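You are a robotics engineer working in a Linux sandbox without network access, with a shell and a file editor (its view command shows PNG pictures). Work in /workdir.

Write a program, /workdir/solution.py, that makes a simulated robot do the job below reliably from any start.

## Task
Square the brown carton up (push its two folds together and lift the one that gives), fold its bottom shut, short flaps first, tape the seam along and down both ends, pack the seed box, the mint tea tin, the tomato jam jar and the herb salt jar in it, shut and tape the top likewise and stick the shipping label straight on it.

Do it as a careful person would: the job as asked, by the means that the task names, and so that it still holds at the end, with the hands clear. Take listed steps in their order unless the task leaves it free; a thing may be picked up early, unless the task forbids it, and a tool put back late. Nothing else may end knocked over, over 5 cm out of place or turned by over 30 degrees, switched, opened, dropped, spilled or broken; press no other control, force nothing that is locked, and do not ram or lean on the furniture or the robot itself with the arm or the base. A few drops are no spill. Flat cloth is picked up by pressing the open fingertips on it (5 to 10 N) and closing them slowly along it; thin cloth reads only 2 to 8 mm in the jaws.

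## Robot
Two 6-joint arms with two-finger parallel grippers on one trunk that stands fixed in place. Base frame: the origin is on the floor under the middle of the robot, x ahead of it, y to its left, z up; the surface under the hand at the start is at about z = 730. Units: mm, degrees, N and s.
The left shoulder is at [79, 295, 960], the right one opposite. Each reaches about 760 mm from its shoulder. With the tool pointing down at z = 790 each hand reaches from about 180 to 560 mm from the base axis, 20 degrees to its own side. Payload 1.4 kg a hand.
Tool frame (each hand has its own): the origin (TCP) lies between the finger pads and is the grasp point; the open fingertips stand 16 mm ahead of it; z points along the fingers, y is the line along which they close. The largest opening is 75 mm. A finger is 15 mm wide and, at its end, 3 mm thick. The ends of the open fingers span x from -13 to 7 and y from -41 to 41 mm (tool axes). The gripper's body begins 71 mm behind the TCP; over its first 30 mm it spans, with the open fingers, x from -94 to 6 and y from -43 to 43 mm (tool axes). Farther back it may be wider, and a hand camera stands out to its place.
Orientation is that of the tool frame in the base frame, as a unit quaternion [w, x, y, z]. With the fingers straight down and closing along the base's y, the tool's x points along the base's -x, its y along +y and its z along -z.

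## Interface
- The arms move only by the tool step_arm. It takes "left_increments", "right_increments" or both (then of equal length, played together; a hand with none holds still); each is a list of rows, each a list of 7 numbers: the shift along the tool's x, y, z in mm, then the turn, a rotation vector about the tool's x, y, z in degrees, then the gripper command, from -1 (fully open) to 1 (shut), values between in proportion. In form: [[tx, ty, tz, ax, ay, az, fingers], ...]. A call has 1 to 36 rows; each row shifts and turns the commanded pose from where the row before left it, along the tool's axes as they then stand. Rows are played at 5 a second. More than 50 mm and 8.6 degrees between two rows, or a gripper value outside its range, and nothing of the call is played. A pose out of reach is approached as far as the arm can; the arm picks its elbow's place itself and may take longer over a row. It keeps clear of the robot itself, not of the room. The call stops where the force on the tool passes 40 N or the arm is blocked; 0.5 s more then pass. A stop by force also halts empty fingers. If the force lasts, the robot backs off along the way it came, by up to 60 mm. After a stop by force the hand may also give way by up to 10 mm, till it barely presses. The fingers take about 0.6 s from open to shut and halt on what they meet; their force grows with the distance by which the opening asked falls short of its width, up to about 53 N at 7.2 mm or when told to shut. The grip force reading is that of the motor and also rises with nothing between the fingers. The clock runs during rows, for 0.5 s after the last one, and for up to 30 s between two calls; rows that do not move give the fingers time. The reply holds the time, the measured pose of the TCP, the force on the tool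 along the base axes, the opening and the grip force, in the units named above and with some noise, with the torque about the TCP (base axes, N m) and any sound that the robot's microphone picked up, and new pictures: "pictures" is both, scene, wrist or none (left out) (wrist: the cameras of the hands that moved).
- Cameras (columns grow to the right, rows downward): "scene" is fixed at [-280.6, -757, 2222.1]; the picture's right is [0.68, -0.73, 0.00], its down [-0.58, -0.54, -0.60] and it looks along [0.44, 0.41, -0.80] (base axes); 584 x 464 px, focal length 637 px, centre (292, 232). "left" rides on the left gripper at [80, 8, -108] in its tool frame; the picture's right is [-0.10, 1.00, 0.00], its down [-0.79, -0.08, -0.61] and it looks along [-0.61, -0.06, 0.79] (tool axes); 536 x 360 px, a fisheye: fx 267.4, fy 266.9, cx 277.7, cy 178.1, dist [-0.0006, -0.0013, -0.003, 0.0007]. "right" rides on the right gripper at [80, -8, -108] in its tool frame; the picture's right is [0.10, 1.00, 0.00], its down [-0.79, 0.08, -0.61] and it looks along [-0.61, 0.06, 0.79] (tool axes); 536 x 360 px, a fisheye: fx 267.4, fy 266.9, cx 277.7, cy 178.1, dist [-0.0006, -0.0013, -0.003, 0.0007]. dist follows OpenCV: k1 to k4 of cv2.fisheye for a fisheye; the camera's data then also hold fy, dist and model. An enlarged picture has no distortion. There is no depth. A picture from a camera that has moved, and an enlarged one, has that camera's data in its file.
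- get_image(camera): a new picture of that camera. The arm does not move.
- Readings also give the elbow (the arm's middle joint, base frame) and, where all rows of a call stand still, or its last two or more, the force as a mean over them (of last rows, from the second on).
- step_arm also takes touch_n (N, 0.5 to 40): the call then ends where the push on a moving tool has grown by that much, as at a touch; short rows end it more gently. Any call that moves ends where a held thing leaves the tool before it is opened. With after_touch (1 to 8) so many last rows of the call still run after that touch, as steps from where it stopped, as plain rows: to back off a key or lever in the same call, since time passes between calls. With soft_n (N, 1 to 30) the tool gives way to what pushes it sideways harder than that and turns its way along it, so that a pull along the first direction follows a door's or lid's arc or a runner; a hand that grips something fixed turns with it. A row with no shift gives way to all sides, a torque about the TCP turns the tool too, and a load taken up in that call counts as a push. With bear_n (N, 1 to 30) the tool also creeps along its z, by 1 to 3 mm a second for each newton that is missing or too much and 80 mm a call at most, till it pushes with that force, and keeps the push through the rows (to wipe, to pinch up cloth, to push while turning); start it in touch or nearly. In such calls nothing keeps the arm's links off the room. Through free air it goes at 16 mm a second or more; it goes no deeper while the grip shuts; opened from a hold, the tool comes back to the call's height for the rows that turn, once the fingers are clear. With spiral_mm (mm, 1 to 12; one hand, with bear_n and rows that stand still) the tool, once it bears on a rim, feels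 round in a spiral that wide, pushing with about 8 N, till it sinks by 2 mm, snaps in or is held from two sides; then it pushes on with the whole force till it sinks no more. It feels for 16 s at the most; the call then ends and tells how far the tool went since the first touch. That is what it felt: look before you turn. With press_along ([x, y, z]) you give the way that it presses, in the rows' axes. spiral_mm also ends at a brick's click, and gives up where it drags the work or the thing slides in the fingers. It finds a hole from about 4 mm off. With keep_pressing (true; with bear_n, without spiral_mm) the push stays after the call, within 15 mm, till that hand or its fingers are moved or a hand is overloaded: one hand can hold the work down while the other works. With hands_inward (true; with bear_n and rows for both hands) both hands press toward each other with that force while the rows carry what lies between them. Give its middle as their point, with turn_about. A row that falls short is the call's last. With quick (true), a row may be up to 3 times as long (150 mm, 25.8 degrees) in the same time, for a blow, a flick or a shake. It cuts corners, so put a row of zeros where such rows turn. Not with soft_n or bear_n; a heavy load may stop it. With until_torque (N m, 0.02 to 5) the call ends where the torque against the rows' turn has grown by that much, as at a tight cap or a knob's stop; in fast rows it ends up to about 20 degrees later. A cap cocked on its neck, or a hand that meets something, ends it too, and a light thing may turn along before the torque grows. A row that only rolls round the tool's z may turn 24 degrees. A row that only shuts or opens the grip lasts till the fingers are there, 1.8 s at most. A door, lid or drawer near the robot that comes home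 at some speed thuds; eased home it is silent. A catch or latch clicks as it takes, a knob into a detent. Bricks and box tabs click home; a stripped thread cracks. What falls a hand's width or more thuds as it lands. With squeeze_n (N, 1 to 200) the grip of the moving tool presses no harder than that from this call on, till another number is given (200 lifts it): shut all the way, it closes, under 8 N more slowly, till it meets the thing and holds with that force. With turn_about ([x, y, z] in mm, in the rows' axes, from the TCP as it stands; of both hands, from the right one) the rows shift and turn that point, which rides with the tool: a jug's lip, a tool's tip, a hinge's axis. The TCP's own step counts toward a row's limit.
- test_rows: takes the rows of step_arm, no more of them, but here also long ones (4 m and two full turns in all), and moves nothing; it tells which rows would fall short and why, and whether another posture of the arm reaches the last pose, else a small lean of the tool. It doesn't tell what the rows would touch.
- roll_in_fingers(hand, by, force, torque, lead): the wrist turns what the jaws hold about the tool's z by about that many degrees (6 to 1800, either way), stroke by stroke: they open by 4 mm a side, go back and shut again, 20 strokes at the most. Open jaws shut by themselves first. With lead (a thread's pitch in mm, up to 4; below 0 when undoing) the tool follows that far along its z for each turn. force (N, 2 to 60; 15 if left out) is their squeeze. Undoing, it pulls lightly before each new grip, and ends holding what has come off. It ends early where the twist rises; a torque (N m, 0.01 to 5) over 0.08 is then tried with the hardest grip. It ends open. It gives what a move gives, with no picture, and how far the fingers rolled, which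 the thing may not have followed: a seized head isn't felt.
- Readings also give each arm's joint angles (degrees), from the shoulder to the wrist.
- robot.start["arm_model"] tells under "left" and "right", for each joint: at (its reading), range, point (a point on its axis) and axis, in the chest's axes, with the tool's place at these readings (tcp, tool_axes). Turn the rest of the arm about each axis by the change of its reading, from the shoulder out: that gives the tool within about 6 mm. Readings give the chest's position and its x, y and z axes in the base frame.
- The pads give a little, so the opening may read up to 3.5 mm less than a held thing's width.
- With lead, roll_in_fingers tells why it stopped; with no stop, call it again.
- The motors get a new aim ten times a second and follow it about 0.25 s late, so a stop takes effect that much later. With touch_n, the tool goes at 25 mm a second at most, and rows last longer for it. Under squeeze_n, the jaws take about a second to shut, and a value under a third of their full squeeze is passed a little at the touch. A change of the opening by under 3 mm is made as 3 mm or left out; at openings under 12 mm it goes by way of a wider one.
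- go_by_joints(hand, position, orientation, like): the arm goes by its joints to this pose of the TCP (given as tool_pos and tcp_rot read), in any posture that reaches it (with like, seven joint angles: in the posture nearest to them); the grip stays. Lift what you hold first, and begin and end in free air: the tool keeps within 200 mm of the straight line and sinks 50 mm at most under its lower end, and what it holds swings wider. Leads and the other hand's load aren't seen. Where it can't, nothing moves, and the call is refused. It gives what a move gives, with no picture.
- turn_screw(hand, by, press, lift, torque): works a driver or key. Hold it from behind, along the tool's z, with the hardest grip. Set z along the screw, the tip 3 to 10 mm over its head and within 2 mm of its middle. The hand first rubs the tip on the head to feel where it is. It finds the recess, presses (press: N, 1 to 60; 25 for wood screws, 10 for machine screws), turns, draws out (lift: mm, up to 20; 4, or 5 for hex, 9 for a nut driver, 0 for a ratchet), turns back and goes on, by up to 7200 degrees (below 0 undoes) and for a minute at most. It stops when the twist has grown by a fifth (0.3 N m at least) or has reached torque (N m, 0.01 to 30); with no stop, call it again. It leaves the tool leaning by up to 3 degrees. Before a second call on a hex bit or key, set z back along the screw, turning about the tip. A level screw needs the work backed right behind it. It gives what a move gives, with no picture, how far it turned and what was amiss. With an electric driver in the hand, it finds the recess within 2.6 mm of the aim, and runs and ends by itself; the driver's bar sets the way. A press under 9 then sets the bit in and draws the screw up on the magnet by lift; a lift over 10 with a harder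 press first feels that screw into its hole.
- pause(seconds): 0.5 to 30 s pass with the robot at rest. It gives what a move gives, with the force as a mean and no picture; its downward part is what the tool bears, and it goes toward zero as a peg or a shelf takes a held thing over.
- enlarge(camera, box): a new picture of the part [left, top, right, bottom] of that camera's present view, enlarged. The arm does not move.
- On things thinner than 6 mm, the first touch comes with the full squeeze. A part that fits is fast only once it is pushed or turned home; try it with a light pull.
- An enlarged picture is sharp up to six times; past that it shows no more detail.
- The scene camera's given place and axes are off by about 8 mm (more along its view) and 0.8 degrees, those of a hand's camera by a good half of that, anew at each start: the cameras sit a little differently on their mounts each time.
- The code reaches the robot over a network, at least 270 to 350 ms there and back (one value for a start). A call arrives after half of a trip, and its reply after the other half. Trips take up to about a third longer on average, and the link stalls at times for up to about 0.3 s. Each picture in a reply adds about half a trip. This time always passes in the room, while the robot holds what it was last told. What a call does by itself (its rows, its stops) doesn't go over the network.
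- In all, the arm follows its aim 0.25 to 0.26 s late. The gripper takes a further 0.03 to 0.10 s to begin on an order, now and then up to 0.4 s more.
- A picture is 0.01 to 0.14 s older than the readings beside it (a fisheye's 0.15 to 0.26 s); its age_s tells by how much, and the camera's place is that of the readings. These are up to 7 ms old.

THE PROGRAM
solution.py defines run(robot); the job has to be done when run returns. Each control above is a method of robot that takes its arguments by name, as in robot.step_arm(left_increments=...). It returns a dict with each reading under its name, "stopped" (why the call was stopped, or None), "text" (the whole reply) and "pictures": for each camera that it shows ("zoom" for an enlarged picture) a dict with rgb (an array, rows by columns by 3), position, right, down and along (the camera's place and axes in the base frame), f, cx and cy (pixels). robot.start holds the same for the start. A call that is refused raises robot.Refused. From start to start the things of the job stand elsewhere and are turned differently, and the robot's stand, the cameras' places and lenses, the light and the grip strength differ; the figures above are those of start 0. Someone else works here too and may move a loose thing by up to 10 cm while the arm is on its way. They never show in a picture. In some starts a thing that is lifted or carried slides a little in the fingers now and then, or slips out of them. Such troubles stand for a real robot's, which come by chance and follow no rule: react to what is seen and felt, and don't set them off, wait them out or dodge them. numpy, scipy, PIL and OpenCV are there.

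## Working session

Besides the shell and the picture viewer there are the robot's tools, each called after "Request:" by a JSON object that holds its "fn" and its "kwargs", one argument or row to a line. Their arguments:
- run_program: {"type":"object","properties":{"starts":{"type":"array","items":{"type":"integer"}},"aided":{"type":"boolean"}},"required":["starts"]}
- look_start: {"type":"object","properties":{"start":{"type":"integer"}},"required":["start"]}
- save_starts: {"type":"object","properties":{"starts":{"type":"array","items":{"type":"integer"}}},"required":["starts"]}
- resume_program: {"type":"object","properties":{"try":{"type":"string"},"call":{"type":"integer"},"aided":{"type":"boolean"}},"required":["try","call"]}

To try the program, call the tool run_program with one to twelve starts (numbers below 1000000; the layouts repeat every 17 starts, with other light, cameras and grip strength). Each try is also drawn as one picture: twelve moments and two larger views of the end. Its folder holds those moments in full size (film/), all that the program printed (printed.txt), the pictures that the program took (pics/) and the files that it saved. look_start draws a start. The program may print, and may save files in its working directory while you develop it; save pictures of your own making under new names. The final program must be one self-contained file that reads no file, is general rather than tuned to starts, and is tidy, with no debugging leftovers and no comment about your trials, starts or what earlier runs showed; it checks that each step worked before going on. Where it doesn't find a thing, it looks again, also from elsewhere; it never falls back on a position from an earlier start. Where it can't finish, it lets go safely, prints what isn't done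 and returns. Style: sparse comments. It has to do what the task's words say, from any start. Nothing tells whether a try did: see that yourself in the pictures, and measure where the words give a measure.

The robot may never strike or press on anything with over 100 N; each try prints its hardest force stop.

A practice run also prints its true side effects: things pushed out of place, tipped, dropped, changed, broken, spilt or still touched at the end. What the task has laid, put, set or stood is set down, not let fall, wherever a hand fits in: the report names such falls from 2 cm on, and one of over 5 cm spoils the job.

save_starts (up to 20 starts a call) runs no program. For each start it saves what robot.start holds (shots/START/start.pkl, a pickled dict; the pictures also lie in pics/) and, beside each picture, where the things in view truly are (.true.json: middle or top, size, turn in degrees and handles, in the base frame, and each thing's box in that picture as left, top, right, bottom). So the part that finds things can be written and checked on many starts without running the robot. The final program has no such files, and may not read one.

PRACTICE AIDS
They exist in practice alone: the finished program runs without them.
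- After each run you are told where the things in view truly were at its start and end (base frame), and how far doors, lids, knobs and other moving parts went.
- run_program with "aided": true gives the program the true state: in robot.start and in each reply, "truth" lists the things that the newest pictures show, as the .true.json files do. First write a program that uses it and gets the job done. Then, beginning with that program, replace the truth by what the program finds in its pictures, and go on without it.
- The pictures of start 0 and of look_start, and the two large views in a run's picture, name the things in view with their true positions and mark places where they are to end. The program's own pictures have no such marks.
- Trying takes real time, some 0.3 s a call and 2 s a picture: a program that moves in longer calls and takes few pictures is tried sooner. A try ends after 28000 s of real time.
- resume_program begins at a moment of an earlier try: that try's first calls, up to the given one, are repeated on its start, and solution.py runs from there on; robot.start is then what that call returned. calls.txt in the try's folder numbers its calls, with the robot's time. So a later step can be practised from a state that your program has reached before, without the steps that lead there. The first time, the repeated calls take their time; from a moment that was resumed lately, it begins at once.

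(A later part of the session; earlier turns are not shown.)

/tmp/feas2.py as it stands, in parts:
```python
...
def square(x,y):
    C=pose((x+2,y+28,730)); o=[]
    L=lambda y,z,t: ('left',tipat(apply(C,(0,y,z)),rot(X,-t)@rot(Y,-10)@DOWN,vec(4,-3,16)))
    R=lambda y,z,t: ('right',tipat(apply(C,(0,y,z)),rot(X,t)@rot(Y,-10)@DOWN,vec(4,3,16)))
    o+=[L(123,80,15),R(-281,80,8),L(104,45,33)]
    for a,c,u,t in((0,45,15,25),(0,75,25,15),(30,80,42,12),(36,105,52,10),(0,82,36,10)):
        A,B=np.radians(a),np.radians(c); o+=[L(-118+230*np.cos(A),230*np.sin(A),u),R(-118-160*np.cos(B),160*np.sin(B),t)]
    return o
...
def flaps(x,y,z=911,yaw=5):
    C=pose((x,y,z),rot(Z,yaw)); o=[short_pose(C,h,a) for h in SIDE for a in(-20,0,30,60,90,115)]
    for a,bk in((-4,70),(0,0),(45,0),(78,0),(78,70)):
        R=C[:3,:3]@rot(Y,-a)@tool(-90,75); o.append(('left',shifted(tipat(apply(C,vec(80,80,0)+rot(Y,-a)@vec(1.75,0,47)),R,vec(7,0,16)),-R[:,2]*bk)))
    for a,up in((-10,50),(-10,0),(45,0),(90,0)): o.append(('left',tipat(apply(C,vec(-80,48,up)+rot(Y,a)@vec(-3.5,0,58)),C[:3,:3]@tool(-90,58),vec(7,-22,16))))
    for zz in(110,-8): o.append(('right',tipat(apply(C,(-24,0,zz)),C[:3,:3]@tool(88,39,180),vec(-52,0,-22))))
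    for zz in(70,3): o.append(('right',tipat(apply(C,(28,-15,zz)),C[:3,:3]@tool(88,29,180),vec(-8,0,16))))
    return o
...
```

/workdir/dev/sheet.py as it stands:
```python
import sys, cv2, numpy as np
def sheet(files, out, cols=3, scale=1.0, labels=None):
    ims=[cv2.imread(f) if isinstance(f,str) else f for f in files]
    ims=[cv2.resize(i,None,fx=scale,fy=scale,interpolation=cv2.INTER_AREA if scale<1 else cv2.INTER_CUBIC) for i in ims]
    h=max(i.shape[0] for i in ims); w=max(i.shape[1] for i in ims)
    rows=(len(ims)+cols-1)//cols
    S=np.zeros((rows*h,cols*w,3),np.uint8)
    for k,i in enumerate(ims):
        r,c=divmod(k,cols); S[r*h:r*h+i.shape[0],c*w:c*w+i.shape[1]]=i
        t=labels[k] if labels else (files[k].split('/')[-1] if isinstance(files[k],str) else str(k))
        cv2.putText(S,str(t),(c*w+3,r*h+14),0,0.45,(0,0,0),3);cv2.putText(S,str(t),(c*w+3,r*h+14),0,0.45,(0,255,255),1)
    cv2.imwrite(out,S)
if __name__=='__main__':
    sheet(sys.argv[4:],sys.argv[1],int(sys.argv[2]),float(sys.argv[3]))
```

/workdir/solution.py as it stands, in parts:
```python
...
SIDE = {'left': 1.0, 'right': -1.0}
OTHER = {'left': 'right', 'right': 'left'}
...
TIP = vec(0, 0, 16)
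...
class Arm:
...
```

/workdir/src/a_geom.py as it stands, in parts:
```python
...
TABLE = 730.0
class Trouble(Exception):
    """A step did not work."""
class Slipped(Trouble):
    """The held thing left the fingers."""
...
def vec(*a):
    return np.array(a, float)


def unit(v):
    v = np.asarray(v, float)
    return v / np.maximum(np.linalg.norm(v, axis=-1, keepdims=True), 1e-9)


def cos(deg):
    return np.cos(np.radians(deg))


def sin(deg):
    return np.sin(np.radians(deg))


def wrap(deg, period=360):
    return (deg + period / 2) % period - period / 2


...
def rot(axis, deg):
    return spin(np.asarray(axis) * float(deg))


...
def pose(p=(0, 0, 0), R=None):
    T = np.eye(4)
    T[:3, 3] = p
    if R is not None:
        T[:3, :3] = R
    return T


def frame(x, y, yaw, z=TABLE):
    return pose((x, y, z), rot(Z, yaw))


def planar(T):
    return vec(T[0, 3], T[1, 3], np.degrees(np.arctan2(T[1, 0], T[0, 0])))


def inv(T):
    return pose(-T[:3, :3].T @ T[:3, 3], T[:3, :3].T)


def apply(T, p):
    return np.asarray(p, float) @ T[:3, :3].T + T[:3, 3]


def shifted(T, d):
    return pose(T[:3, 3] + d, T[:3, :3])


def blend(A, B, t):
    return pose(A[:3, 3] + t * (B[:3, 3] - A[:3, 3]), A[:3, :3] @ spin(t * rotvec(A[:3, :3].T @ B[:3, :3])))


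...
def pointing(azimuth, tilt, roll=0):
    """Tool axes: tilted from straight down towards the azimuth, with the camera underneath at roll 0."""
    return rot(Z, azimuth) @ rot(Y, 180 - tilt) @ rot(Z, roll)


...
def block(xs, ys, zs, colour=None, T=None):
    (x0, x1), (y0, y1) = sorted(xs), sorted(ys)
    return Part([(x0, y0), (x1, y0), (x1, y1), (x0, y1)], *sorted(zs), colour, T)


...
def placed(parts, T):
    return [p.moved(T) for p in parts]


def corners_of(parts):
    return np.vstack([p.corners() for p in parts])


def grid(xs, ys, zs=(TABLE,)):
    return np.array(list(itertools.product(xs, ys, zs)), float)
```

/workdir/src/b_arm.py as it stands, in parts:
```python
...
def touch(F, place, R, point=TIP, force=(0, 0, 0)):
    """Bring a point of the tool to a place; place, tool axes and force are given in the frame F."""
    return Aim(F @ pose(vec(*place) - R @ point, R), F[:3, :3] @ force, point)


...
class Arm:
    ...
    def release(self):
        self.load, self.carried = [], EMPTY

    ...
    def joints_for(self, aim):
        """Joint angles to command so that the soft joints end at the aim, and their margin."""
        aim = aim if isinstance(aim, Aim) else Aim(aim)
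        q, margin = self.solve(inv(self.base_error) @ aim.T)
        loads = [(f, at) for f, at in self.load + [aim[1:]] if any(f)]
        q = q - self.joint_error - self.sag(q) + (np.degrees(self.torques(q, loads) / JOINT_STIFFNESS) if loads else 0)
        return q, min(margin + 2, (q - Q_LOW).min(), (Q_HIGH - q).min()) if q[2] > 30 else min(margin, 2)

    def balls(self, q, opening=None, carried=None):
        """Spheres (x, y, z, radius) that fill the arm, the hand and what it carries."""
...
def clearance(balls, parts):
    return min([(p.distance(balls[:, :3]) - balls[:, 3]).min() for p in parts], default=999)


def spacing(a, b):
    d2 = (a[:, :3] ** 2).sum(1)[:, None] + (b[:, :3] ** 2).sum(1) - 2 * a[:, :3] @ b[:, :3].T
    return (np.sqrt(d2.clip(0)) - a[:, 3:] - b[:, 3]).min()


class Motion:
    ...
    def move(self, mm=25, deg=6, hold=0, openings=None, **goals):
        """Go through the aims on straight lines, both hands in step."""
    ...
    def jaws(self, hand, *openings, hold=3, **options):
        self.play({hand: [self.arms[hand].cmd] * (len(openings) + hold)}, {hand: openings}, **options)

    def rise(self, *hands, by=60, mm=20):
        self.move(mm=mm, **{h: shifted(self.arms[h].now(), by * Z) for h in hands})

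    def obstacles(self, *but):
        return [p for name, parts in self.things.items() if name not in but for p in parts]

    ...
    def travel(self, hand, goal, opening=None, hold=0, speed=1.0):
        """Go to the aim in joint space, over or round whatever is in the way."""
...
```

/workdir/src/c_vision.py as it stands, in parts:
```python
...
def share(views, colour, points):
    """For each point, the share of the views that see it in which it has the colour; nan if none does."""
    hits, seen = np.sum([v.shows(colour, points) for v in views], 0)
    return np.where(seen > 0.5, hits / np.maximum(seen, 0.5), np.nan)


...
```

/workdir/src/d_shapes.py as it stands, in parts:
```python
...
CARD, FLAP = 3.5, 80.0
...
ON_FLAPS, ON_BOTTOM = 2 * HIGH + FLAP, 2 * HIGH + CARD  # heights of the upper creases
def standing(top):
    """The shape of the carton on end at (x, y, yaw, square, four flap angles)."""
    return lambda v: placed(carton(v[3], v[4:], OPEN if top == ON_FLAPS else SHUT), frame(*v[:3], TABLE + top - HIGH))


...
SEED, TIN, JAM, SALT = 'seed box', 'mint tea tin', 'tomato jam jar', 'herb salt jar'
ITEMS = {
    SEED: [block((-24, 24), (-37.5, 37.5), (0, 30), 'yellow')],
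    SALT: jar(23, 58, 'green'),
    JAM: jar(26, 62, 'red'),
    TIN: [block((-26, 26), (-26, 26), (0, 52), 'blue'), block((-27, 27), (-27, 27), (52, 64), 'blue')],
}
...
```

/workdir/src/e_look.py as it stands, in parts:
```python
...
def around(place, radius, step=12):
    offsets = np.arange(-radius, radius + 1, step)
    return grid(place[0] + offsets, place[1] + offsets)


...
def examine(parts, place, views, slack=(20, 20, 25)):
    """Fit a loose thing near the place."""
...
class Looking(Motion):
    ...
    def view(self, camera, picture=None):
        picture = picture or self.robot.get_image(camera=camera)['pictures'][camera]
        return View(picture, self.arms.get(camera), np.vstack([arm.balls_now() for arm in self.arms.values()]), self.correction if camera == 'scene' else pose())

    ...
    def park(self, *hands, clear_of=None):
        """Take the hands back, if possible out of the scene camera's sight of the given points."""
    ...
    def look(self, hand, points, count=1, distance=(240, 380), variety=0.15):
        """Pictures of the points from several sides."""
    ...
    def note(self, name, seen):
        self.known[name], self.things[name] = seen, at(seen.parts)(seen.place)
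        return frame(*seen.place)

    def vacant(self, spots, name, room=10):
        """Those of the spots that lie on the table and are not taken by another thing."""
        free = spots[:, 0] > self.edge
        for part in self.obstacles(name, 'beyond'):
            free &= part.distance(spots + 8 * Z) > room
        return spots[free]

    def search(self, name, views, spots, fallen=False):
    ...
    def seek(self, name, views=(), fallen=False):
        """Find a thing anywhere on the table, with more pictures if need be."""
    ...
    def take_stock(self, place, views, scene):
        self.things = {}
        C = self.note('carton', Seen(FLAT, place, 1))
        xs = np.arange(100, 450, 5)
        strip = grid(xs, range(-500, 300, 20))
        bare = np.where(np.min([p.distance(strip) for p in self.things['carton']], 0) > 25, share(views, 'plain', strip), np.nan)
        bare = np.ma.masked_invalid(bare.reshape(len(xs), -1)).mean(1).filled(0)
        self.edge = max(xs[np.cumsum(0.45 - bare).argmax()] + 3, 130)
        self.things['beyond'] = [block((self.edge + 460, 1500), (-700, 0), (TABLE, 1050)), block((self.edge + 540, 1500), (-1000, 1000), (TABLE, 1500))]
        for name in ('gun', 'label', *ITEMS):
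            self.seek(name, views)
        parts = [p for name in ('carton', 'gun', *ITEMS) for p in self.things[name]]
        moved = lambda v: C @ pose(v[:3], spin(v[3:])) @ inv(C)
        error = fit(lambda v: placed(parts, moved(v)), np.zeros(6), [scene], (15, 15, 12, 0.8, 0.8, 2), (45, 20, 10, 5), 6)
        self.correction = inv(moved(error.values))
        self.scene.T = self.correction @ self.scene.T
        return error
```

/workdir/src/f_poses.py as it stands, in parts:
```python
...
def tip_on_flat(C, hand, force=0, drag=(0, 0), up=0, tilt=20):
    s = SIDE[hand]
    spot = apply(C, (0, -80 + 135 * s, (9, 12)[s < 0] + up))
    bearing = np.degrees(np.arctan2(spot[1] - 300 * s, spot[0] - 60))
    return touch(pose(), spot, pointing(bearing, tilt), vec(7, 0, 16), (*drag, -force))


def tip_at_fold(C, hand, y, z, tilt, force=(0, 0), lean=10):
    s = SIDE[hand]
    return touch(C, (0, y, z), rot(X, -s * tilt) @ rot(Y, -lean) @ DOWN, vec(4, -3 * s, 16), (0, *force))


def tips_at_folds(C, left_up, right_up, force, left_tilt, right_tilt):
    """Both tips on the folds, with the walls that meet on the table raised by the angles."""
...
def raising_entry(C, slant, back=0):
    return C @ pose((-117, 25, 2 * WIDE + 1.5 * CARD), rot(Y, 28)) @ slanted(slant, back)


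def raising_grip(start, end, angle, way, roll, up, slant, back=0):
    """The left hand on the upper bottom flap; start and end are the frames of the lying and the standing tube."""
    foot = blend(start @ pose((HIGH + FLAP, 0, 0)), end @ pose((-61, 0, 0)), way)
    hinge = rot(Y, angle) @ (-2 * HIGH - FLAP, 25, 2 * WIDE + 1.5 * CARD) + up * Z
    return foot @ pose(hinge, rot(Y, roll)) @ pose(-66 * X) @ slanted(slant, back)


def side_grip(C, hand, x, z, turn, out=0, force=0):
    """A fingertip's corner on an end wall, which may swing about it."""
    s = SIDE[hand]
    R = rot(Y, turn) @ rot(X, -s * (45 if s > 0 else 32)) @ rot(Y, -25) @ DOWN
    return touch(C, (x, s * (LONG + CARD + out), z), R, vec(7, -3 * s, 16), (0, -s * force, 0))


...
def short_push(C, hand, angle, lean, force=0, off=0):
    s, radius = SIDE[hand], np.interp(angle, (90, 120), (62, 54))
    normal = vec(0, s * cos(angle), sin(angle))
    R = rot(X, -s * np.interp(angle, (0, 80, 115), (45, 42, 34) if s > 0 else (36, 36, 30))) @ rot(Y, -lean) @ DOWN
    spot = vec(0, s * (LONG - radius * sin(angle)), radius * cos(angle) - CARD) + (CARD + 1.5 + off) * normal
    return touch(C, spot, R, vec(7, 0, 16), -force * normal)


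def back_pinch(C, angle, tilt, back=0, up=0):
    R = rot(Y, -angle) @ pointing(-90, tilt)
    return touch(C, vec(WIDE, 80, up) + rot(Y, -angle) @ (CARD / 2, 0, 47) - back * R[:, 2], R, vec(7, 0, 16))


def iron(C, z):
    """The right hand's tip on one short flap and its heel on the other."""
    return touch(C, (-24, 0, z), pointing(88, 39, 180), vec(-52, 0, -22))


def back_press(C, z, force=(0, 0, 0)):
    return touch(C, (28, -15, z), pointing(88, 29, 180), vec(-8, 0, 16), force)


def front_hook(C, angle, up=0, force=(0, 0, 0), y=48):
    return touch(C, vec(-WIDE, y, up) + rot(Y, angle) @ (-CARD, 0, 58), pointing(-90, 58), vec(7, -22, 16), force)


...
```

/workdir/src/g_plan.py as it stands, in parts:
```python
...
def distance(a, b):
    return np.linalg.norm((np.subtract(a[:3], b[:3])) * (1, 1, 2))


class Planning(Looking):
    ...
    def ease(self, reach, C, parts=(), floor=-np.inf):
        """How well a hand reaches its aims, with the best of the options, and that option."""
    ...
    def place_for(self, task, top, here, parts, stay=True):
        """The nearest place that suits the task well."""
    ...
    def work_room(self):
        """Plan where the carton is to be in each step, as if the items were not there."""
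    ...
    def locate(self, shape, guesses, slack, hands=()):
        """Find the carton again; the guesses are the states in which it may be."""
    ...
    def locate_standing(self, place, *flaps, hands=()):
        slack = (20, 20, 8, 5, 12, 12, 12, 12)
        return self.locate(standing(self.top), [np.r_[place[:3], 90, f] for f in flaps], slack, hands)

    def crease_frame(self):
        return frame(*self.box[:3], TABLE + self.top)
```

```bash
cd /workdir; python3 - <<'E'
def sub(f,a,b):
    s=open(f).read(); assert s.count(a)==1,(f,a,s.count(a)); open(f,'w').write(s.replace(a,b))
f='src/e_look.py'
sub(f,'''        self.things['beyond'] = [block((self.edge + 460, 1500), (-700, 0), (TABLE, 1050)), block((self.edge + 540, 1500), (-1000, 1000), (TABLE, 1500))]
''','''        self.things['beyond'], self.first_views = beyond(self.edge), views
''')
f='src/d_shapes.py'
s=open(f).read().rstrip()+'''


def beyond(edge):
    """The instruction card that leans at the back of the table, and the room behind the table."""
    return [block((0, 200), (-470, 60), (0, 310), T=pose((edge + 420, 0, TABLE), rot(Y, 28))), block((edge + 560, 1500), (-1000, 1000), (TABLE, 1500))]


'''
open(f,'w').write(s)
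E
cat > src/h_items.py <<'E'
# ---------------------------------------------------------------- the items

UNDER = block((0, 1500), (-1000, 1000), (600, TABLE - 9))
HOLDS = [(tilt, depth) for depth in (16, 9) for tilt in (0, 15, -12, 30, -20, 42, -27, 52)]
SLOTS = {SEED: [(22, 0)], SALT: [(-26, 0)], JAM: [(0, -76), (0, -81)], TIN: [(0, 77), (0, 81)]}


def size_of(parts):
    return np.ptp(corners_of(parts), axis=0)


def grip_azimuths(parts, yaw):
    """The directions in which the hand may lean with its jaws across the thing's narrow side."""
    size = size_of(parts)
    if len(parts[0].outline) > 4 and abs(parts[0].T[2, 2]) > 0.9:
        return list(range(0, 360, 15))
    return [yaw + turn for turn in (0, 90, 180, 270) if size[turn % 180 == 0 and 1 or 0] < size[:2].min() + 3]


def grip(spot, z, tilt):
    return pose((*spot[:2], z), pointing(spot[2], tilt))


def gripping(hand, spots, z, tilt, opening, lifts):
    return Reach(hand, lambda _, spot: [grip(spot, z + up, tilt) for up in lifts], spots, opening)


def bearing_of(hand, place):
    return np.degrees(np.arctan2(place[1] - 300 * SIDE[hand], place[0] - 60))


Transfer = namedtuple('Transfer', 'ease hand tilt z pick put level')


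class Handling(Planning):
    def free_spots(self, name, taken=EMPTY):
        """Places on bare table with room for an item and for the fingers around it."""
        spots = self.vacant(grid(np.arange(self.edge + 48, self.edge + 340, 16), np.arange(-100, 400, 16)), name, 62)
        ring = 45 * np.array([(cos(a), sin(a), 0) for a in range(0, 360, 45)] + [(0, 0, 0)])
        bare = np.nan_to_num(share(self.first_views, 'plain card', spots[:, None] + ring)).min(1) > 0.45
        bare |= (spots[:, 1] < 250) & (spots[:, 0] < self.edge + 250)
        return [s for s in spots[bare] if not len(taken) or spacing(np.array([(*s[:2], TABLE + 30, 58)]), taken) > 0]

    def picking(self, name, hand, place, tilt, depth, parts, floor=-np.inf):
        shape = self.known[name].parts
        size, toward = size_of(shape), bearing_of(hand, place)
        spots = [(*place[:2], a) for a in sorted(grip_azimuths(shape, place[2]), key=lambda a: abs(wrap(a - toward)))]
        reach = gripping(hand, spots, TABLE + max(size[2] - depth, 20), tilt, min(size[:2].min() + 20, 75), (0, 35, 75))
        return self.ease(reach, None, parts, floor)

    def plan_transfer(self, name, hand, spots, level):
        """The best way to take an item from the table to one of the spots (x, y, azimuth of the hand)."""
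        seen, parts = self.known[name], self.obstacles(name) + [UNDER]
        size, best = size_of(seen.parts), Transfer(-np.inf, *[None] * 6)
        lifts = (0, 35, 75) if level == TABLE else (0, 40, 80, 130, 190)
        for k, (tilt, depth) in enumerate(HOLDS):
            z, cost = max(size[2] - depth, 20), 0.04 * k
            easy, pick = self.picking(name, hand, seen.place, tilt, depth, parts, best.ease + cost)
            if pick is not None:
                room, put = self.ease(gripping(hand, spots, level + z, tilt, size[:2].min() + 7, lifts), None, parts, best.ease + cost)
                if put is not None:
                    best = Transfer(min(easy, room) - cost, hand, tilt, z, pick, put, level)
        return best

    def find_again(self, name, views, hand):
        """Find a thing at its known place, near it, or else anywhere."""
        old = self.known[name]
        seen = examine(old.parts, old.place, views)
        if seen.score < 0.55:
            views = views + self.look(hand, around(old.place, 120, 40) + 30 * Z, 2, (260, 380))
            seen = max(examine(old.parts, old.place, views), self.search(name, views, around(old.place, 150), True), key=lambda s: s.score)
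        return self.note(name, seen) if seen.score > 0.42 else self.seek(name, views, True)

    def transfer(self, name, plan):
        """Carry an item as planned; False if it has to be planned anew."""
        hand, arm, old = plan.hand, self.arms[plan.hand], self.known[name]
        size = size_of(old.parts)
        width = size[:2].min()
        self.park(OTHER[hand])
        self.travel(hand, grip(plan.pick, TABLE + plan.z + 75, plan.tilt), min(width + 20, 75), hold=2)
        self.find_again(name, [self.view(hand)], hand)
        seen = self.known[name]
        azimuth = min(grip_azimuths(seen.parts, seen.place[2]), key=lambda a: abs(wrap(a - plan.pick[2])))
        if seen.parts is not old.parts or np.linalg.norm(seen.place[:2] - old.place[:2]) > 12 or abs(wrap(azimuth - plan.pick[2])) > 12:
            return False
        pick = (*seen.place[:2], azimuth)
        T = grip(pick, TABLE + plan.z, plan.tilt)
        self.move(**{hand: [grip(pick, TABLE + plan.z + 40, plan.tilt), T]}, mm=14, hold=2)
        self.jaws(hand, 0, hold=4, squeeze_n=30)
        in_hand = placed(self.things.pop(name), inv(T))
        try:
            if abs(self.width(hand) + 1 - width) > 6:
                raise Slipped('the jaws missed it')
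            arm.carried = np.array([(*corners_of(in_hand).mean(0), size.max() / 2 + 5)])
            self.move(**{hand: grip(pick, TABLE + plan.z + 75, plan.tilt)}, mm=15)
            T = grip(plan.put, plan.level + plan.z, plan.tilt)
            self.travel(hand, shifted(T, (75 if plan.level == TABLE else 190) * Z), hold=2, speed=0.8)
            if self.width(hand) < width - 8:
                raise Slipped('it left the fingers')
            self.move(**{hand: shifted(T, 20 * Z)}, mm=15, hold=1)
            self.move(**{hand: T}, mm=6, hold=2)
        except Slipped:
            self.jaws(hand, width + 7, hold=2)
            arm.release()
            self.rise(hand, by=max(TABLE + 130 + 110 * (plan.level > TABLE) - self.tip(hand)[2], 0))
            self.known[name] = seen._replace(place=vec(*self.tip(hand)[:2], 0), score=0)
            raise
        self.jaws(hand, width + 7)
        arm.release()
        self.note(name, seen._replace(place=vec(*plan.put[:2], seen.place[2] + plan.put[2] - azimuth)))
        self.move(**{hand: [shifted(T, 40 * Z), shifted(T, (75 if plan.level == TABLE else 190) * Z)]}, mm=18)
        return True

    def draw_near(self, name):
        """Drag an item that is too far off to be gripped, with a fingertip on its top."""
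        seen, parts = self.known[name], self.obstacles(name) + [UNDER]
        top = TABLE + size_of(seen.parts)[2]

        def aims(hand, option):
            tilt, roll, short, turn = option
            toward = bearing_of(hand, seen.place)
            R, back = pointing(toward, tilt, roll), -vec(cos(toward + turn), sin(toward + turn), 0)
            spot = vec(*seen.place[:2], top) - short * vec(cos(toward), sin(toward), 0)
            return [touch(pose(), spot + way * back + up * Z, R, TIP, force * (0.5 * back * (way > 0) - Z))
                    for way, up, force in ((0, 50, 0), (0, 0, 0), (0, 0, 6), (80, 0, 6), (80, 40, 0))]

        def free(hand, turn):
            toward = bearing_of(hand, seen.place) + turn
            return clearance(np.array([(*(seen.place[:2] - w * vec(cos(toward), sin(toward))), TABLE + 15, 38) for w in (40, 80)]), parts[:-1])

        ways = []
        for hand in SIDE:
            turn = max((0, 20, -20, 40, -40), key=lambda t: min(free(hand, t), 10))
            options = list(itertools.product((45, 55, 65), (90, -90), (0, 10), [turn]))
            easy, option = self.ease(Reach(hand, lambda _, o: aims(hand, o), options), None, parts)
            ways.append((min(easy, free(hand, turn)), hand, option))
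        _, hand, option = max(ways)
        above, *stroke, off = aims(hand, option)
        self.park(OTHER[hand])
        self.travel(hand, above, 0)
        self.move(**{hand: stroke[:2]}, mm=8, hold=2)
        self.move(**{hand: [stroke[2], off._replace(T=stroke[2].T), off]}, mm=6)
        self.known[name] = seen._replace(place=vec(*apply(off.T, TIP)[:2], seen.place[2]))
        self.rise(hand, by=30)
        self.jaws(hand, 75, hold=0)
        self.find_again(name, self.look(hand, around(self.known[name].place, 60, 30) + 20 * Z), hand)

    def bring(self, name, choose):
        """Repeat the transfers that choose() plans until it plans none."""
        for _ in range(10):
            if self.known[name].score == 0:
                self.recover(name)
            plan = choose()
            if plan is None:
                return
            if plan.ease < 0:
                self.draw_near(name)
                continue
            try:
                if self.transfer(name, plan) and plan.level > TABLE:
                    self.packed.add(name)
            except Slipped as slip:
                print(f'{name}: {slip}')
        raise Trouble(f'the {name} could not be moved')

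    def recover(self, name):
        """Find an item that fell, in the carton or on the table."""
        place = self.known[name].place
        self.seek(name, self.look('left' if place[1] > 0 else 'right', around(place, 120, 40) + 20 * Z, 2), True)

    def clear_room(self):
        taken = self.work_room()
        for name in sorted(ITEMS, key=lambda n: -self.known[n].place[1]):
            def choose():
                if clearance(taken, self.things[name]) > 10:
                    return None
                near = sorted(self.free_spots(name, taken), key=lambda s: np.linalg.norm(s[:2] - self.known[name].place[:2]))
                return self.plan_transfer(name, 'left', [(*s[:2], bearing_of('left', s) + t) for s in near[:40:2] for t in (0, 50, -50)], TABLE)

            self.bring(name, choose)

    def hand_over(self, name, plan):
        """The left hand's transfer to a spot from which the right hand can pack the item."""
        shape, parts, spots = self.known[name].parts, self.obstacles(name) + [UNDER], []
        for s in sorted(self.free_spots(name), key=lambda s: np.hypot(s[0] - 60, s[1] + 300) + 0.5 * np.hypot(s[0] - 60, s[1] - 300)):
            for azimuth in bearing_of('left', s) + vec(0, 45, -45):
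                place = (*s[:2], azimuth - grip_azimuths(shape, 0)[0])
                if len(spots) < 24 and self.picking(name, 'right', place, plan.tilt, size_of(shape)[2] - plan.z, parts, 6)[1]:
                    spots.append((*s[:2], azimuth))
        return self.plan_transfer(name, 'left', spots, TABLE)

    def pack(self):
        for name in (SEED, JAM, TIN, SALT):
            def choose():
                if name in self.packed:
                    return None
                C, level = frame(*self.box[:3]), TABLE + 2 * CARD
                spots = [(*apply(C, (x, y, 0))[:2], self.box[2] + turn) for x, y in SLOTS[name] for turn in (90, -90)]
                direct, seen = self.plan_transfer(name, 'right', spots, level), self.known[name]
                self.known[name] = seen._replace(place=vec(*apply(C, (0, -300, 0))[:2], self.box[2]))
                ideal = self.plan_packing(name, spots, level)
                self.known[name] = seen
                return direct if direct.ease > ideal.ease - 0.7 else self.hand_over(name, ideal)

            self.bring(name, choose)


E
cat > /tmp/k1.py <<'E'
exec(open('/workdir/dev/off.py').read())
A=Arm('right')
box=standing(ON_BOTTOM)(vec(450,-170,0,90,0,0,0,0)); C=frame(450,-170,0); lv=TABLE+7
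def ev(name,x,y,others):
    size=size_of(ITEMS[name]); out=[]
    for tilt in (0,8,15,25,35,-8,-14,-20,-27,-33):
      for depth in (16,9):
        for az in (90,-90):
            z=max(size[2]-depth,20); m=99;c=99
            for up in (0,30,60,100,150,190):
                q,mg=A.joints_for(grip((450+x,-170+y,az),lv+z+up,tilt)); m=min(m,mg); c=min(c,clearance(A.balls(q,size[:2].min()+7),box+others))
            out.append((round(min(c,m*2),1),round(c,1),round(m),tilt,depth,az))
    return sorted(out,reverse=True)[:3]
P=lambda n,x,y: placed(ITEMS[n],frame(450+x,-170+y,0,lv))
for x in (16,22):
  for y in (0,8): print('seed',x,y,ev(SEED,x,y,[]))
for y in (-60,-70,-78): print('jam',y,ev(JAM,0,y,P(SEED,22,0)))
for y in (60,70,78): print('tin',y,ev(TIN,0,y,P(SEED,22,0)))
for x in (-22,-26): print('salt',x,ev(SALT,x,0,P(SEED,22,0)+P(JAM,0,-75)+P(TIN,0,75)))
E
python3 /tmp/k1.py
```

```text
seed 16 0 [(np.float64(3.0), np.float64(3.0), 6, 0, 9, 90), (np.float64(2.8), np.float64(2.8), 6, 0, 16, 90), (np.float64(1.1), np.float64(1.1), 10, 0, 9, -90)]
seed 16 8 [(np.float64(3.2), np.float64(3.2), 5, 0, 9, 90), (np.float64(3.0), np.float64(3.0), 5, 0, 16, 90), (np.float64(1.1), np.float64(1.1), 10, 8, 16, 90)]
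seed 22 0 [(np.float64(-2.8), np.float64(-2.8), 4, 0, 9, 90), (np.float64(-3.1), np.float64(-3.1), 5, 0, 16, 90), (np.float64(-3.5), np.float64(-3.5), 0, -8, 16, 90)]
seed 22 8 [(np.float64(-0.9), np.float64(-0.9), 8, 8, 9, 90), (np.float64(-1.4), np.float64(-1.4), 8, 8, 16, 90), (np.float64(-2.6), np.float64(-2.6), 3, 0, 9, 90)]
jam -60 [(np.float64(-0.6), np.float64(-0.6), 4, 0, 9, 90), (np.float64(-2.3), np.float64(1.4), -1, -20, 16, 90), (np.float64(-2.5), np.float64(-2.5), -1, -14, 9, 90)]
jam -70 [(np.float64(4.2), np.float64(4.2), 2, -8, 9, 90), (np.float64(0.7), np.float64(0.7), 4, 0, 9, 90), (np.float64(-0.4), np.float64(-0.4), 4, -8, 16, 90)]
jam -78 [(np.float64(5.7), np.float64(6.4), 3, -8, 9, 90), (np.float64(2.4), np.float64(3.2), 1, -14, 9, 90), (np.float64(1.4), np.float64(1.4), 5, 0, 9, 90)]
tin 60 [(np.float64(16.5), np.float64(16.5), 16, -27, 9, -90), (np.float64(13.5), np.float64(13.5), 16, -27, 16, -90), (np.float64(8.5), np.float64(8.5), 21, 35, 16, 90)]
tin 70 [(np.float64(16.1), np.float64(16.1), 15, -33, 9, -90), (np.float64(16.1), np.float64(16.1), 14, -27, 9, -90), (np.float64(11.0), np.float64(11.0), 14, -27, 16, -90)]
tin 78 [(np.float64(16.3), np.float64(16.3), 14, -33, 9, -90), (np.float64(11.7), np.float64(11.7), 13, -27, 9, -90), (np.float64(9.9), np.float64(9.9), 14, -33, 16, -90)]
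salt -22 [(np.float64(3.0), np.float64(3.0), 8, 0, 9, -90), (np.float64(3.0), np.float64(3.0), 5, 0, 9, 90), (np.float64(2.5), np.float64(2.5), 12, -8, 9, -90)]
salt -26 [(np.float64(3.0), np.float64(3.0), 9, 0, 9, -90), (np.float64(3.0), np.float64(3.0), 5, 0, 9, 90), (np.float64(2.5), np.float64(2.5), 13, -8, 9, -90)]
```

```bash
cd /workdir; cat > src/h_items.py <<'E'
# ---------------------------------------------------------------- the items

UNDER = block((0, 1500), (-1000, 1000), (600, TABLE - 9))
FLOOR = TABLE + 2 * CARD
HOLDS = [(tilt, depth) for depth in (16, 10) for tilt in (0, 10, -10, 22, -20, 35, -28, 45, 53)]
SLOTS = {SEED: ((20, 23), (0, 8, -8)), JAM: ((0,), (-74, -80)), TIN: ((0,), (74, 78)), SALT: ((-28, -32), (0, 8, -8))}
Transfer = namedtuple('Transfer', 'ease hand tilt z pick put level', defaults=[None] * 6)


def size_of(parts):
    return np.ptp(corners_of(parts), axis=0)


def bearing_of(hand, place):
    return np.degrees(np.arctan2(place[1] - 300 * SIDE[hand], place[0] - 60))


def grip_azimuths(parts, yaw):
    """The directions in which the hand may lean with its jaws across the thing's narrow side."""
    length, width, _ = size_of(parts)
    if len(parts[0].outline) > 4 and abs(parts[0].T[2, 2]) > 0.9:
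        return list(range(0, 360, 15))
    return [yaw + turn for turn in (0, 180) * int(width < length + 3) + (90, 270) * int(length < width + 3)]


def grips(hand, spot, z, tilt, lifts):
    """Poses over the spot (x, y, azimuth); high up the tool leans outwards, as the wrist must."""
    across = rot(Z, bearing_of(hand, spot)) @ Y
    return [pose((*spot[:2], z + up), rot(across, -max(up - 90, 0) / 7) @ pointing(spot[2], tilt)) for up in lifts]


def lifts_over(level):
    return (0, 20, 45, 75) + (110, 150, 190) * (level > TABLE)


class Handling(Planning):
    def free_spots(self, name, taken=EMPTY):
        """Places on bare table with room for an item and for the fingers around it."""
        spots = self.vacant(grid(np.arange(self.edge + 48, self.edge + 340, 16), np.arange(-100, 400, 16)), name, 62)
        ring = 48 * np.array([(cos(a), sin(a), 0) for a in range(0, 360, 45)])
        bare = np.nan_to_num(share(self.first_views, 'plain', spots[:, None] + ring)).min(1) > 0.45
        return [s for s in spots[bare | (spots[:, 1] < 220)] if not len(taken) or spacing(np.array([(*s[:2], TABLE + 30, 58)]), taken) > 0]

    def picks(self, name, hand, place, plan, floor=-np.inf):
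        shape = self.known[name].parts
        azimuths = sorted(grip_azimuths(shape, place[2]), key=lambda a: abs(wrap(a - bearing_of(hand, place))))
        reach = Reach(hand, lambda _, spot: grips(hand, spot, TABLE + plan.z, plan.tilt, (0, 35, 75)),
                      [(*place[:2], a) for a in azimuths], min(size_of(shape)[:2].min() + 20, 75))
        return self.ease(reach, None, self.obstacles(name) + [UNDER], floor)

    def puts(self, name, hand, spots, level):
        """For each way to hold the item, the best of the spots to set it down on."""
        size, plans = size_of(self.known[name].parts), []
        for k, (tilt, depth) in enumerate(HOLDS):
            z = max(size[2] - depth, 20)
            reach = Reach(hand, lambda _, spot: grips(hand, spot, level + z, tilt, lifts_over(level)), spots, size[:2].min() + 7)
            easy, put = self.ease(reach, None, self.obstacles(name) + [UNDER], max([p.ease - 3 for p in plans], default=-np.inf) if level > TABLE else 0)
            if put is not None:
                plans.append(Transfer(easy - 0.04 * k, hand, tilt, z, None, put, level))
        return sorted(plans, key=lambda plan: -plan.ease)

    def with_pick(self, name, plans):
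        best = Transfer(-np.inf)
        for plan in plans:
            if plan.ease > best.ease:
                easy, pick = self.picks(name, plan.hand, self.known[name].place, plan, best.ease)
                best = best if pick is None else plan._replace(ease=min(easy, plan.ease), pick=pick)
        return best

    def find_again(self, name, views, hand):
        """Find a thing at its known place, near it, or else anywhere."""
        old = self.known[name]
        seen = examine(old.parts, old.place, views)
        if seen.score < 0.55:
            views = views + self.look(hand, around(old.place, 120, 40) + 30 * Z, 2, (260, 380))
            seen = max(examine(old.parts, old.place, views), self.search(name, views, around(old.place, 150), True), key=lambda s: s.score)
        return self.note(name, seen) if seen.score > 0.42 else self.seek(name, views, True)

    def transfer(self, name, plan):
        """Carry an item as planned; False if it is not where the plan took it to be."""
        hand, arm, old = plan.hand, self.arms[plan.hand], self.known[name]
        size, width = size_of(old.parts), size_of(old.parts)[:2].min()
        self.park(OTHER[hand])
        self.travel(hand, grips(hand, plan.pick, TABLE + plan.z, plan.tilt, [75])[0], min(width + 20, 75), hold=2)
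        self.find_again(name, [self.view(hand)], hand)
        seen = self.known[name]
        azimuth = min(grip_azimuths(seen.parts, seen.place[2]), key=lambda a: abs(wrap(a - plan.pick[2])))
        if seen.parts is not old.parts or np.linalg.norm(self.tip(hand, 0 * Z)[:2] - seen.place[:2]) > 14 or abs(wrap(azimuth - plan.pick[2])) > 12:
            return False
        pick = grips(hand, (*seen.place[:2], azimuth), TABLE + plan.z, plan.tilt, (0, 40, 75))
        put = grips(hand, plan.put, plan.level + plan.z, plan.tilt, lifts_over(plan.level))
        self.move(**{hand: pick[1::-1]}, mm=14, hold=2)
        self.jaws(hand, 0, hold=4, squeeze_n=30)
        middle = apply(inv(pick[0]), corners_of(self.things.pop(name)).mean(0))
        try:
            self.check_grip(hand, width)
            arm.carried = np.array([(*middle, size.max() / 2 + 5)])
            self.move(**{hand: pick[-1]}, mm=15)
            self.travel(hand, put[-1], hold=1, speed=0.8)
            self.check_grip(hand, width)
            self.move(**{hand: put[:0:-1]}, mm=15, hold=1)
            self.move(**{hand: put[0]}, mm=6, hold=2)
        except Trouble:
            self.known[name] = seen._replace(place=vec(*self.tip(hand)[:2], 0), score=0)
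            self.jaws(hand, width + 7, hold=2)
            arm.release()
            self.rise(hand, by=max(put[-1][2, 3] - self.tip(hand, 0 * Z)[2], 0))
            raise
        self.jaws(hand, width + 7)
        arm.release()
        self.known[name] = seen._replace(place=vec(*plan.put[:2], seen.place[2] + plan.put[2] - azimuth))
        self.things[name] = placed(seen.parts, frame(*self.known[name].place, plan.level))
        self.move(**{hand: put[1:]}, mm=18)
        return True

    def check_grip(self, hand, width):
        if abs(self.width(hand) + 1 - width) > 6:
            raise Slipped(f'the jaws read {self.width(hand)} mm')

    def draw_near(self, name):
        """Drag an item that is too far off to be gripped, with a fingertip on its top."""
        seen, parts, ways = self.known[name], self.obstacles(name), []
        top = vec(*seen.place[:2], TABLE + size_of(seen.parts)[2])

        def stroke(toward, turn, tilt, roll, short):
            R, back = pointing(toward, tilt, roll), rot(Z, toward + turn) @ -X
            return [touch(pose(), top + short * rot(Z, toward) @ -X + way * back + up * Z, R, TIP, drag * back - force * Z)
                    for way, up, force, drag in ((0, 55, 0, 0), (0, 0, 0, 0), (0, 0, 6, 0), (80, 0, 6, 3), (80, 0, 0, 0), (80, 55, 0, 0))]

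        for hand, turn in itertools.product(SIDE, (0, 20, -20, 40, -40)):
            toward = bearing_of(hand, top)
            options = list(itertools.product([toward], [turn], (45, 55, 65), (90, -90), (0, 10)))
            easy, option = self.ease(Reach(hand, lambda _, o: stroke(*o), options), None, parts)
            lane = np.array([(*apply(frame(*top[:2], toward + turn), (-way, 0, 15)), 38) for way in (40, 80)])
            ways.append((min(easy, clearance(lane, parts) / 2) - abs(turn) / 40, hand, option))
        _, hand, option = max(ways)
        aims = stroke(*option)
        self.park(OTHER[hand])
        self.travel(hand, aims[0], 0)
        self.move(**{hand: aims[1:3]}, mm=8, hold=2)
        self.move(**{hand: aims[3:]}, mm=7)
        self.note(name, seen._replace(place=vec(*apply(aims[3].T, TIP)[:2], seen.place[2])))
        self.jaws(hand, 75, hold=0)
        self.find_again(name, self.look(hand, around(self.known[name].place, 60, 30) + 20 * Z), hand)

    def bring(self, name, choose):
        """Make the transfers that choose() plans until it plans none."""
        for _ in range(10):
            if self.known[name].score == 0:
                self.recover(name)
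            plan = choose()
            if plan is None:
                return
            try:
                if plan.pick is None or plan.ease < -1:
                    self.draw_near(name)
                elif self.transfer(name, plan) and plan.level > TABLE:
                    self.packed.add(name)
            except Trouble as trouble:
                print(f'{name}: {trouble}')
        raise Trouble(f'the {name} could not be moved')

    def recover(self, name):
        """Find an item that fell."""
        place = self.known[name].place
        self.seek(name, self.look('left' if place[1] > 0 else 'right', around(place, 120, 40) + 20 * Z, 2), True)

    def clear_room(self):
        taken = self.work_room()

        def choose():
            if clearance(taken, self.things[name]) > 10:
                return None
            near = sorted(self.free_spots(name, taken), key=lambda s: np.linalg.norm(s[:2] - self.known[name].place[:2]))
            spots = [(*s[:2], bearing_of('left', s) + turn) for s in near[:40:2] for turn in (0, 50, -50)]
            return self.with_pick(name, self.puts(name, 'left', spots, TABLE))

        for name in sorted(ITEMS, key=lambda n: -self.known[n].place[1]):
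            self.bring(name, choose)

    def hand_over(self, name, packing):
        """The left hand's transfer to a spot from which the right hand can pack the item."""
        offset, spots = grip_azimuths(self.known[name].parts, 0)[0], []
        for s in sorted(self.free_spots(name), key=lambda s: np.hypot(s[0] - 60, s[1] + 300) + 0.3 * np.hypot(s[0] - 60, s[1] - 300))[:60]:
            for azimuth in bearing_of('left', s) + vec(0, 45, -45):
                if len(spots) < 24 and self.picks(name, 'right', (*s[:2], azimuth - offset), packing, 5)[1]:
                    spots.append((*s[:2], azimuth))
        return self.with_pick(name, self.puts(name, 'left', spots, TABLE))

    def pack(self):
        def choose():
            if name in self.packed:
                return None
            spots = [(*s[:2], self.box[2] + side + turn) for s in apply(frame(*self.box[:3]), grid(*SLOTS[name])) for side in (90, -90) for turn in (0, 10, -10)]
            plans = self.puts(name, 'right', spots, FLOOR)
            direct = self.with_pick(name, plans)
            return direct if direct.ease > min(plans[0].ease - 0.7, ENOUGH) else self.hand_over(name, plans[0])

        for name in SLOTS:
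            self.bring(name, choose)


E
cat > src/i_carton.py <<'E'
# ---------------------------------------------------------------- the carton

class Building(Handling):
    def both(self, aim, steps, **options):
        self.move(**{h: [aim(h, *step) for step in steps] for h in SIDE}, **options)

    def approach(self, aims, opening=0):
        for h in ('right', 'left'):
            self.travel(h, aims[h], opening)

    def locate_lying(self, place, *squares, hands=()):
        found = self.locate(on_side, [np.r_[place[:3], s] for s in squares], (20, 20, 8, 1 if squares == (2,) else 10), hands)
        return frame(*found[:3])

    def slide_flat(self):
        """Drag the flat carton, with both fingertips pressed on it, to where it can be opened."""
        for _ in range(4):
            goal = self.place_for(SQUARING, 0, self.box, self.obstacles('carton'))
            if distance(goal, self.box) < 8:
                return
            C, D = frame(*self.box[:3]), frame(*goal)
            tilt = {r.hand: self.option(r, blend(C, D, 0.5)) for r in SLIDING}
            way = {h: unit((tip_on_flat(D, h).T - tip_on_flat(C, h).T)[:2, 3]) for h in SIDE}
            aim = lambda h, t, force, drag, up: tip_on_flat(blend(C, D, t), h, force, drag * way[h], up, tilt[h])
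            self.approach({h: aim(h, 0, 0, 0, 70) for h in SIDE})
            self.both(aim, [(0, 0, 0, 15)])
            self.both(aim, [(0, 0, 0, 0), (0, 9, 0, 0)], mm=6, hold=2)
            self.both(aim, [(t, 9, 4, 0) for t in (0, 0.25, 0.5, 0.75, 1)], mm=7, hold=2)
            self.both(aim, [(1, 0, 0, 0), (1, 0, 0, 60)], mm=10)
            self.locate_lying(goal, 2)

    def open_up(self, force):
        """Push the folds together, lift the left one till the carton gives, and bend it over till it stays square."""
        C = frame(*self.box[:3])
        left, right = (lambda *a, h=h: tip_at_fold(C, h, *a) for h in SIDE)
        folds = lambda h, *k: tips_at_folds(C, *k)[h == 'right']
        self.approach({'left': left(124, 75, 15), 'right': right(-283, 75, 8)})
        self.move(left=left(124, 8, 15), right=right(-283, 8, 8), hold=2)
        self.move(left=left(124, 2, 15), right=[right(-283, 0, 8), right(-283, 0, 8, (0, -12))], mm=5, hold=2)
        self.move(left=left(100, 2, 15), mm=5, hold=2)
        self.move(left=left(106, 2, 15, (-10, 0)), right=right(-283, 0, 8, (7, -12)), mm=5, hold=2)
        self.move(left=[left(106, 20, 18, (-10, 0.5)), left(104, 45, 33, (-10, 0))], mm=5, deg=3, hold=1)
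        self.move(left=left(104, 45, 33, (-force, -0.11 * force)), right=right(-283, 0, 8, (0.7 * force, -12)), mm=4, hold=4)
        self.both(folds, OPENING[:-1], mm=6, deg=3, hold=2)
        if np.linalg.norm(self.tip('left') - self.tip('right')) < 362:
            self.both(folds, OPENING[-1:] + OVERFOLD, mm=8, deg=3, hold=3)
            self.both(folds, UNFOLD, mm=8, deg=3)
            self.move(left=left(150, 120, 36), right=right(-230, 200, 10))
        else:
            self.both(folds, OPENING[2::-1], mm=8, deg=3)
            self.move(left=[left(106, 4, 15), left(126, 4, 15), left(126, 75, 15)], right=[right(-283, 2, 8), right(-290, 4, 8), right(-290, 75, 8)], mm=10)

    def square_up(self):
        for force in (28, 31, 34, 31):
            self.slide_flat()
            try:
                self.open_up(force)
            except Trouble as trouble:
                print(f'opening the carton: {trouble}')
                self.rise(*SIDE, by=90)
            self.locate_lying(planar(frame(*self.box[:3]) @ SQUARED), 90, 2, hands=['right'])
            if abs(self.box[3] - 90) < 8:
                return
        raise Trouble('the carton does not stay square')

    def stand_up(self):
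        """Lift the tube by its upper bottom flap and stand it on its top flaps."""
        start, parts = frame(*self.box[:3]), self.obstacles('carton')
        place = self.place_for(STANDING_UP, ON_FLAPS, self.box, parts, False)
        end = frame(*place)
        whole = lambda _, slant: TAKING_UP.aims(start, slant) + [raising_grip(start, end, *k, slant) for k in RAISING[4:] + LOWERING]
        slant = self.option(TAKING_UP._replace(aims=whole), None)
        grip = lambda *k, back=0: raising_grip(start, end, *k, slant, back)
        self.park('right')
        self.travel('left', raising_entry(start, slant, 75), 75)
        self.move(left=raising_entry(start, slant), mm=15, hold=2)
        self.move(left=grip(*RAISING[0]), mm=7, hold=3, openings={'left': (60, 45, 30, 15, 0)})
        self.move(left=[grip(*k) for k in RAISING[1:-1]], mm=18, hold=1)
        self.move(left=grip(*RAISING[-1]), mm=8, hold=2)
        self.jaws('left', 24)
        self.move(left=[grip(*k) for k in LOWERING], mm=10, hold=1)
        self.jaws('left', 45)
        self.move(left=grip(90, 1, 80, 20, back=65), mm=15)
        self.top = ON_FLAPS
        self.locate_standing(place, OPEN, hands=['left'])

    def fold_short(self):
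        C, most = self.crease_frame(), 115 if self.top == ON_FLAPS else 105
        lean = {h: self.option(SHORT_FLAPS[h], C) for h in SIDE}
        push = lambda h, angle, force: short_push(C, h, angle, lean[h], force)
        self.approach({h: shifted(push(h, -20, 0).T, 35 * Z) for h in SIDE})
        self.both(push, [(-18, 0)], mm=15, hold=1)
        self.both(push, [(0, 0), (12, 4), (30, 5), (45, 5), (60, 5), (75, 5), (90, 5), (most, 5)], mm=10, hold=2)
        self.both(push, [(80, 0), (50, 0), (25, 0)], mm=12)
        self.rise(*SIDE, by=40)
        self.locate_standing(self.box, BEGUN, hands=['left'])

    def fold_long(self):
        """While the right hand holds the short flaps down, the left folds the back flap; then the front flap."""
        C = self.crease_frame()
        tilt = self.option(PINCHING, C)
        pinch = lambda angle, back=0, up=0: back_pinch(C, angle, tilt, back, up)
        self.travel('right', iron(C, 110), 0)
        self.travel('left', pinch(-4, 55), 18)
        self.move(left=pinch(-4), right=iron(C, 55), mm=15, hold=1)
        self.jaws('left', 0, squeeze_n=200)
        self.move(left=pinch(0), right=iron(C, -8), mm=10, hold=2)
        self.move(left=[pinch(a) for a in (10, 20, 30, 45)], mm=8, deg=5, hold=1)
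        self.move(right=[iron(C, 40), iron(C, 85)], mm=15)
        self.move(left=[pinch(a) for a in (55, 65, 77)], right=[iron(C, 85), back_press(C, 70), back_press(C, 50)], mm=15, deg=5, hold=1)
        self.move(right=back_press(C, 13), mm=8, hold=2)
        self.jaws('left', 14)
        self.move(left=pinch(77, 50), mm=15)
        self.move(right=[back_press(C, CARD), back_press(C, CARD, (-3, 0, -24))], left=[pinch(77, 55, 25), shifted(pinch(40, 55, 55).T, C[:3, :3] @ (-60, 0, 0))], openings={'left': [44]})
        self.move(left=[front_hook(C, -10, 60, y=120), front_hook(C, -10, 50)])
        self.move(left=front_hook(C, -10), mm=12, hold=2)
        pushes = ((0, 0, 0), (10, 6, 3), (20, 6, 3), (30, 4, 5), (45, 4, 5), (60, 2, 6), (75, 2, 6), (90, 0, 12), (90, 0, 22))
        self.move(left=[front_hook(C, a, 0, (along, 0, -down)) for a, along, down in pushes], mm=8, hold=3)
        self.move(right=back_press(C, 75), left=[front_hook(C, 90), front_hook(C, 90, 75)], mm=10)
        self.locate_standing(self.box, TENT, OPEN)

    def fold_shut(self):
        self.fold_short()
        self.fold_long()

    def hold_sides(self, C, x, z, turns):
        aim = lambda h, *k: side_grip(C, h, x, z, turns[h], *k)
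        self.approach({h: aim(h, 32) for h in SIDE})
        self.both(aim, [(0,)], mm=10, hold=1)
        self.both(aim, [(0, 11)], mm=10, hold=2)

    def settle(self, task, *flaps):
        """Move the standing carton, between two fingertips, to a place that suits the task."""
        for _ in range(3):
            goal = self.place_for(task, self.top, self.box, self.obstacles('carton', *self.packed, *['gun'] * (task is TAPING)))
            if distance(goal, self.box) < 8:
                return
            C, D = self.crease_frame(), frame(*goal, TABLE + self.top)
            first, last = ({h: self.option(CARRYING[h], F) for h in SIDE} for F in (C, D))
            lift = 0 if self.packed else 10
            aim = lambda h, t, up, *k: side_grip(blend(C, D, t), h, 0, up - 34, first[h] + t * (last[h] - first[h]), *k)
            self.hold_sides(C, 0, -34, first)
            self.both(aim, [(t, lift, 0, 11) for t in (0, 0.33, 0.67, 1)] + [(1, 0, 0, 11)], mm=10, deg=5, hold=2)
            self.both(aim, [(1, 0, 0), (1, 5, 32)], mm=10)
            for name in self.packed:
                self.things[name] = placed(self.things[name], D @ inv(C))
            self.locate_standing(goal, *flaps)

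    def turn_over(self):
        """Two quarter turns: lifted off centre between two fingertips, the carton swings round by its weight."""
        self.settle(TURNING_OVER, SHUT)
        C = self.crease_frame()
        turns = {h: self.option(TURNING[h], C) for h in SIDE}
        aim = lambda h, x, z, *k: side_grip(C, h, x, z, turns[h], *k)
        self.hold_sides(C, *PIVOTS[0][0], turns)
        for path, then in zip(PIVOTS, ([(*PIVOTS[1][0], 20), (*PIVOTS[1][0], 0)], [(0, -20, 45)])):
            self.both(aim, [(*path[0], 0, 11)], mm=10, hold=2)
            self.both(aim, [(*p, 0, 11) for p in path[1:-1]], mm=10, hold=3)
            self.both(aim, [(*path[-1], 0, 11)], mm=10, hold=2)
            self.both(aim, [(*path[-1], 0), (*path[-1], 22)] + then, mm=10, hold=1)
        self.top = ON_BOTTOM
        self.locate_standing(self.box, OPEN, hands=['right'])


E
```

```text
(no output)
```

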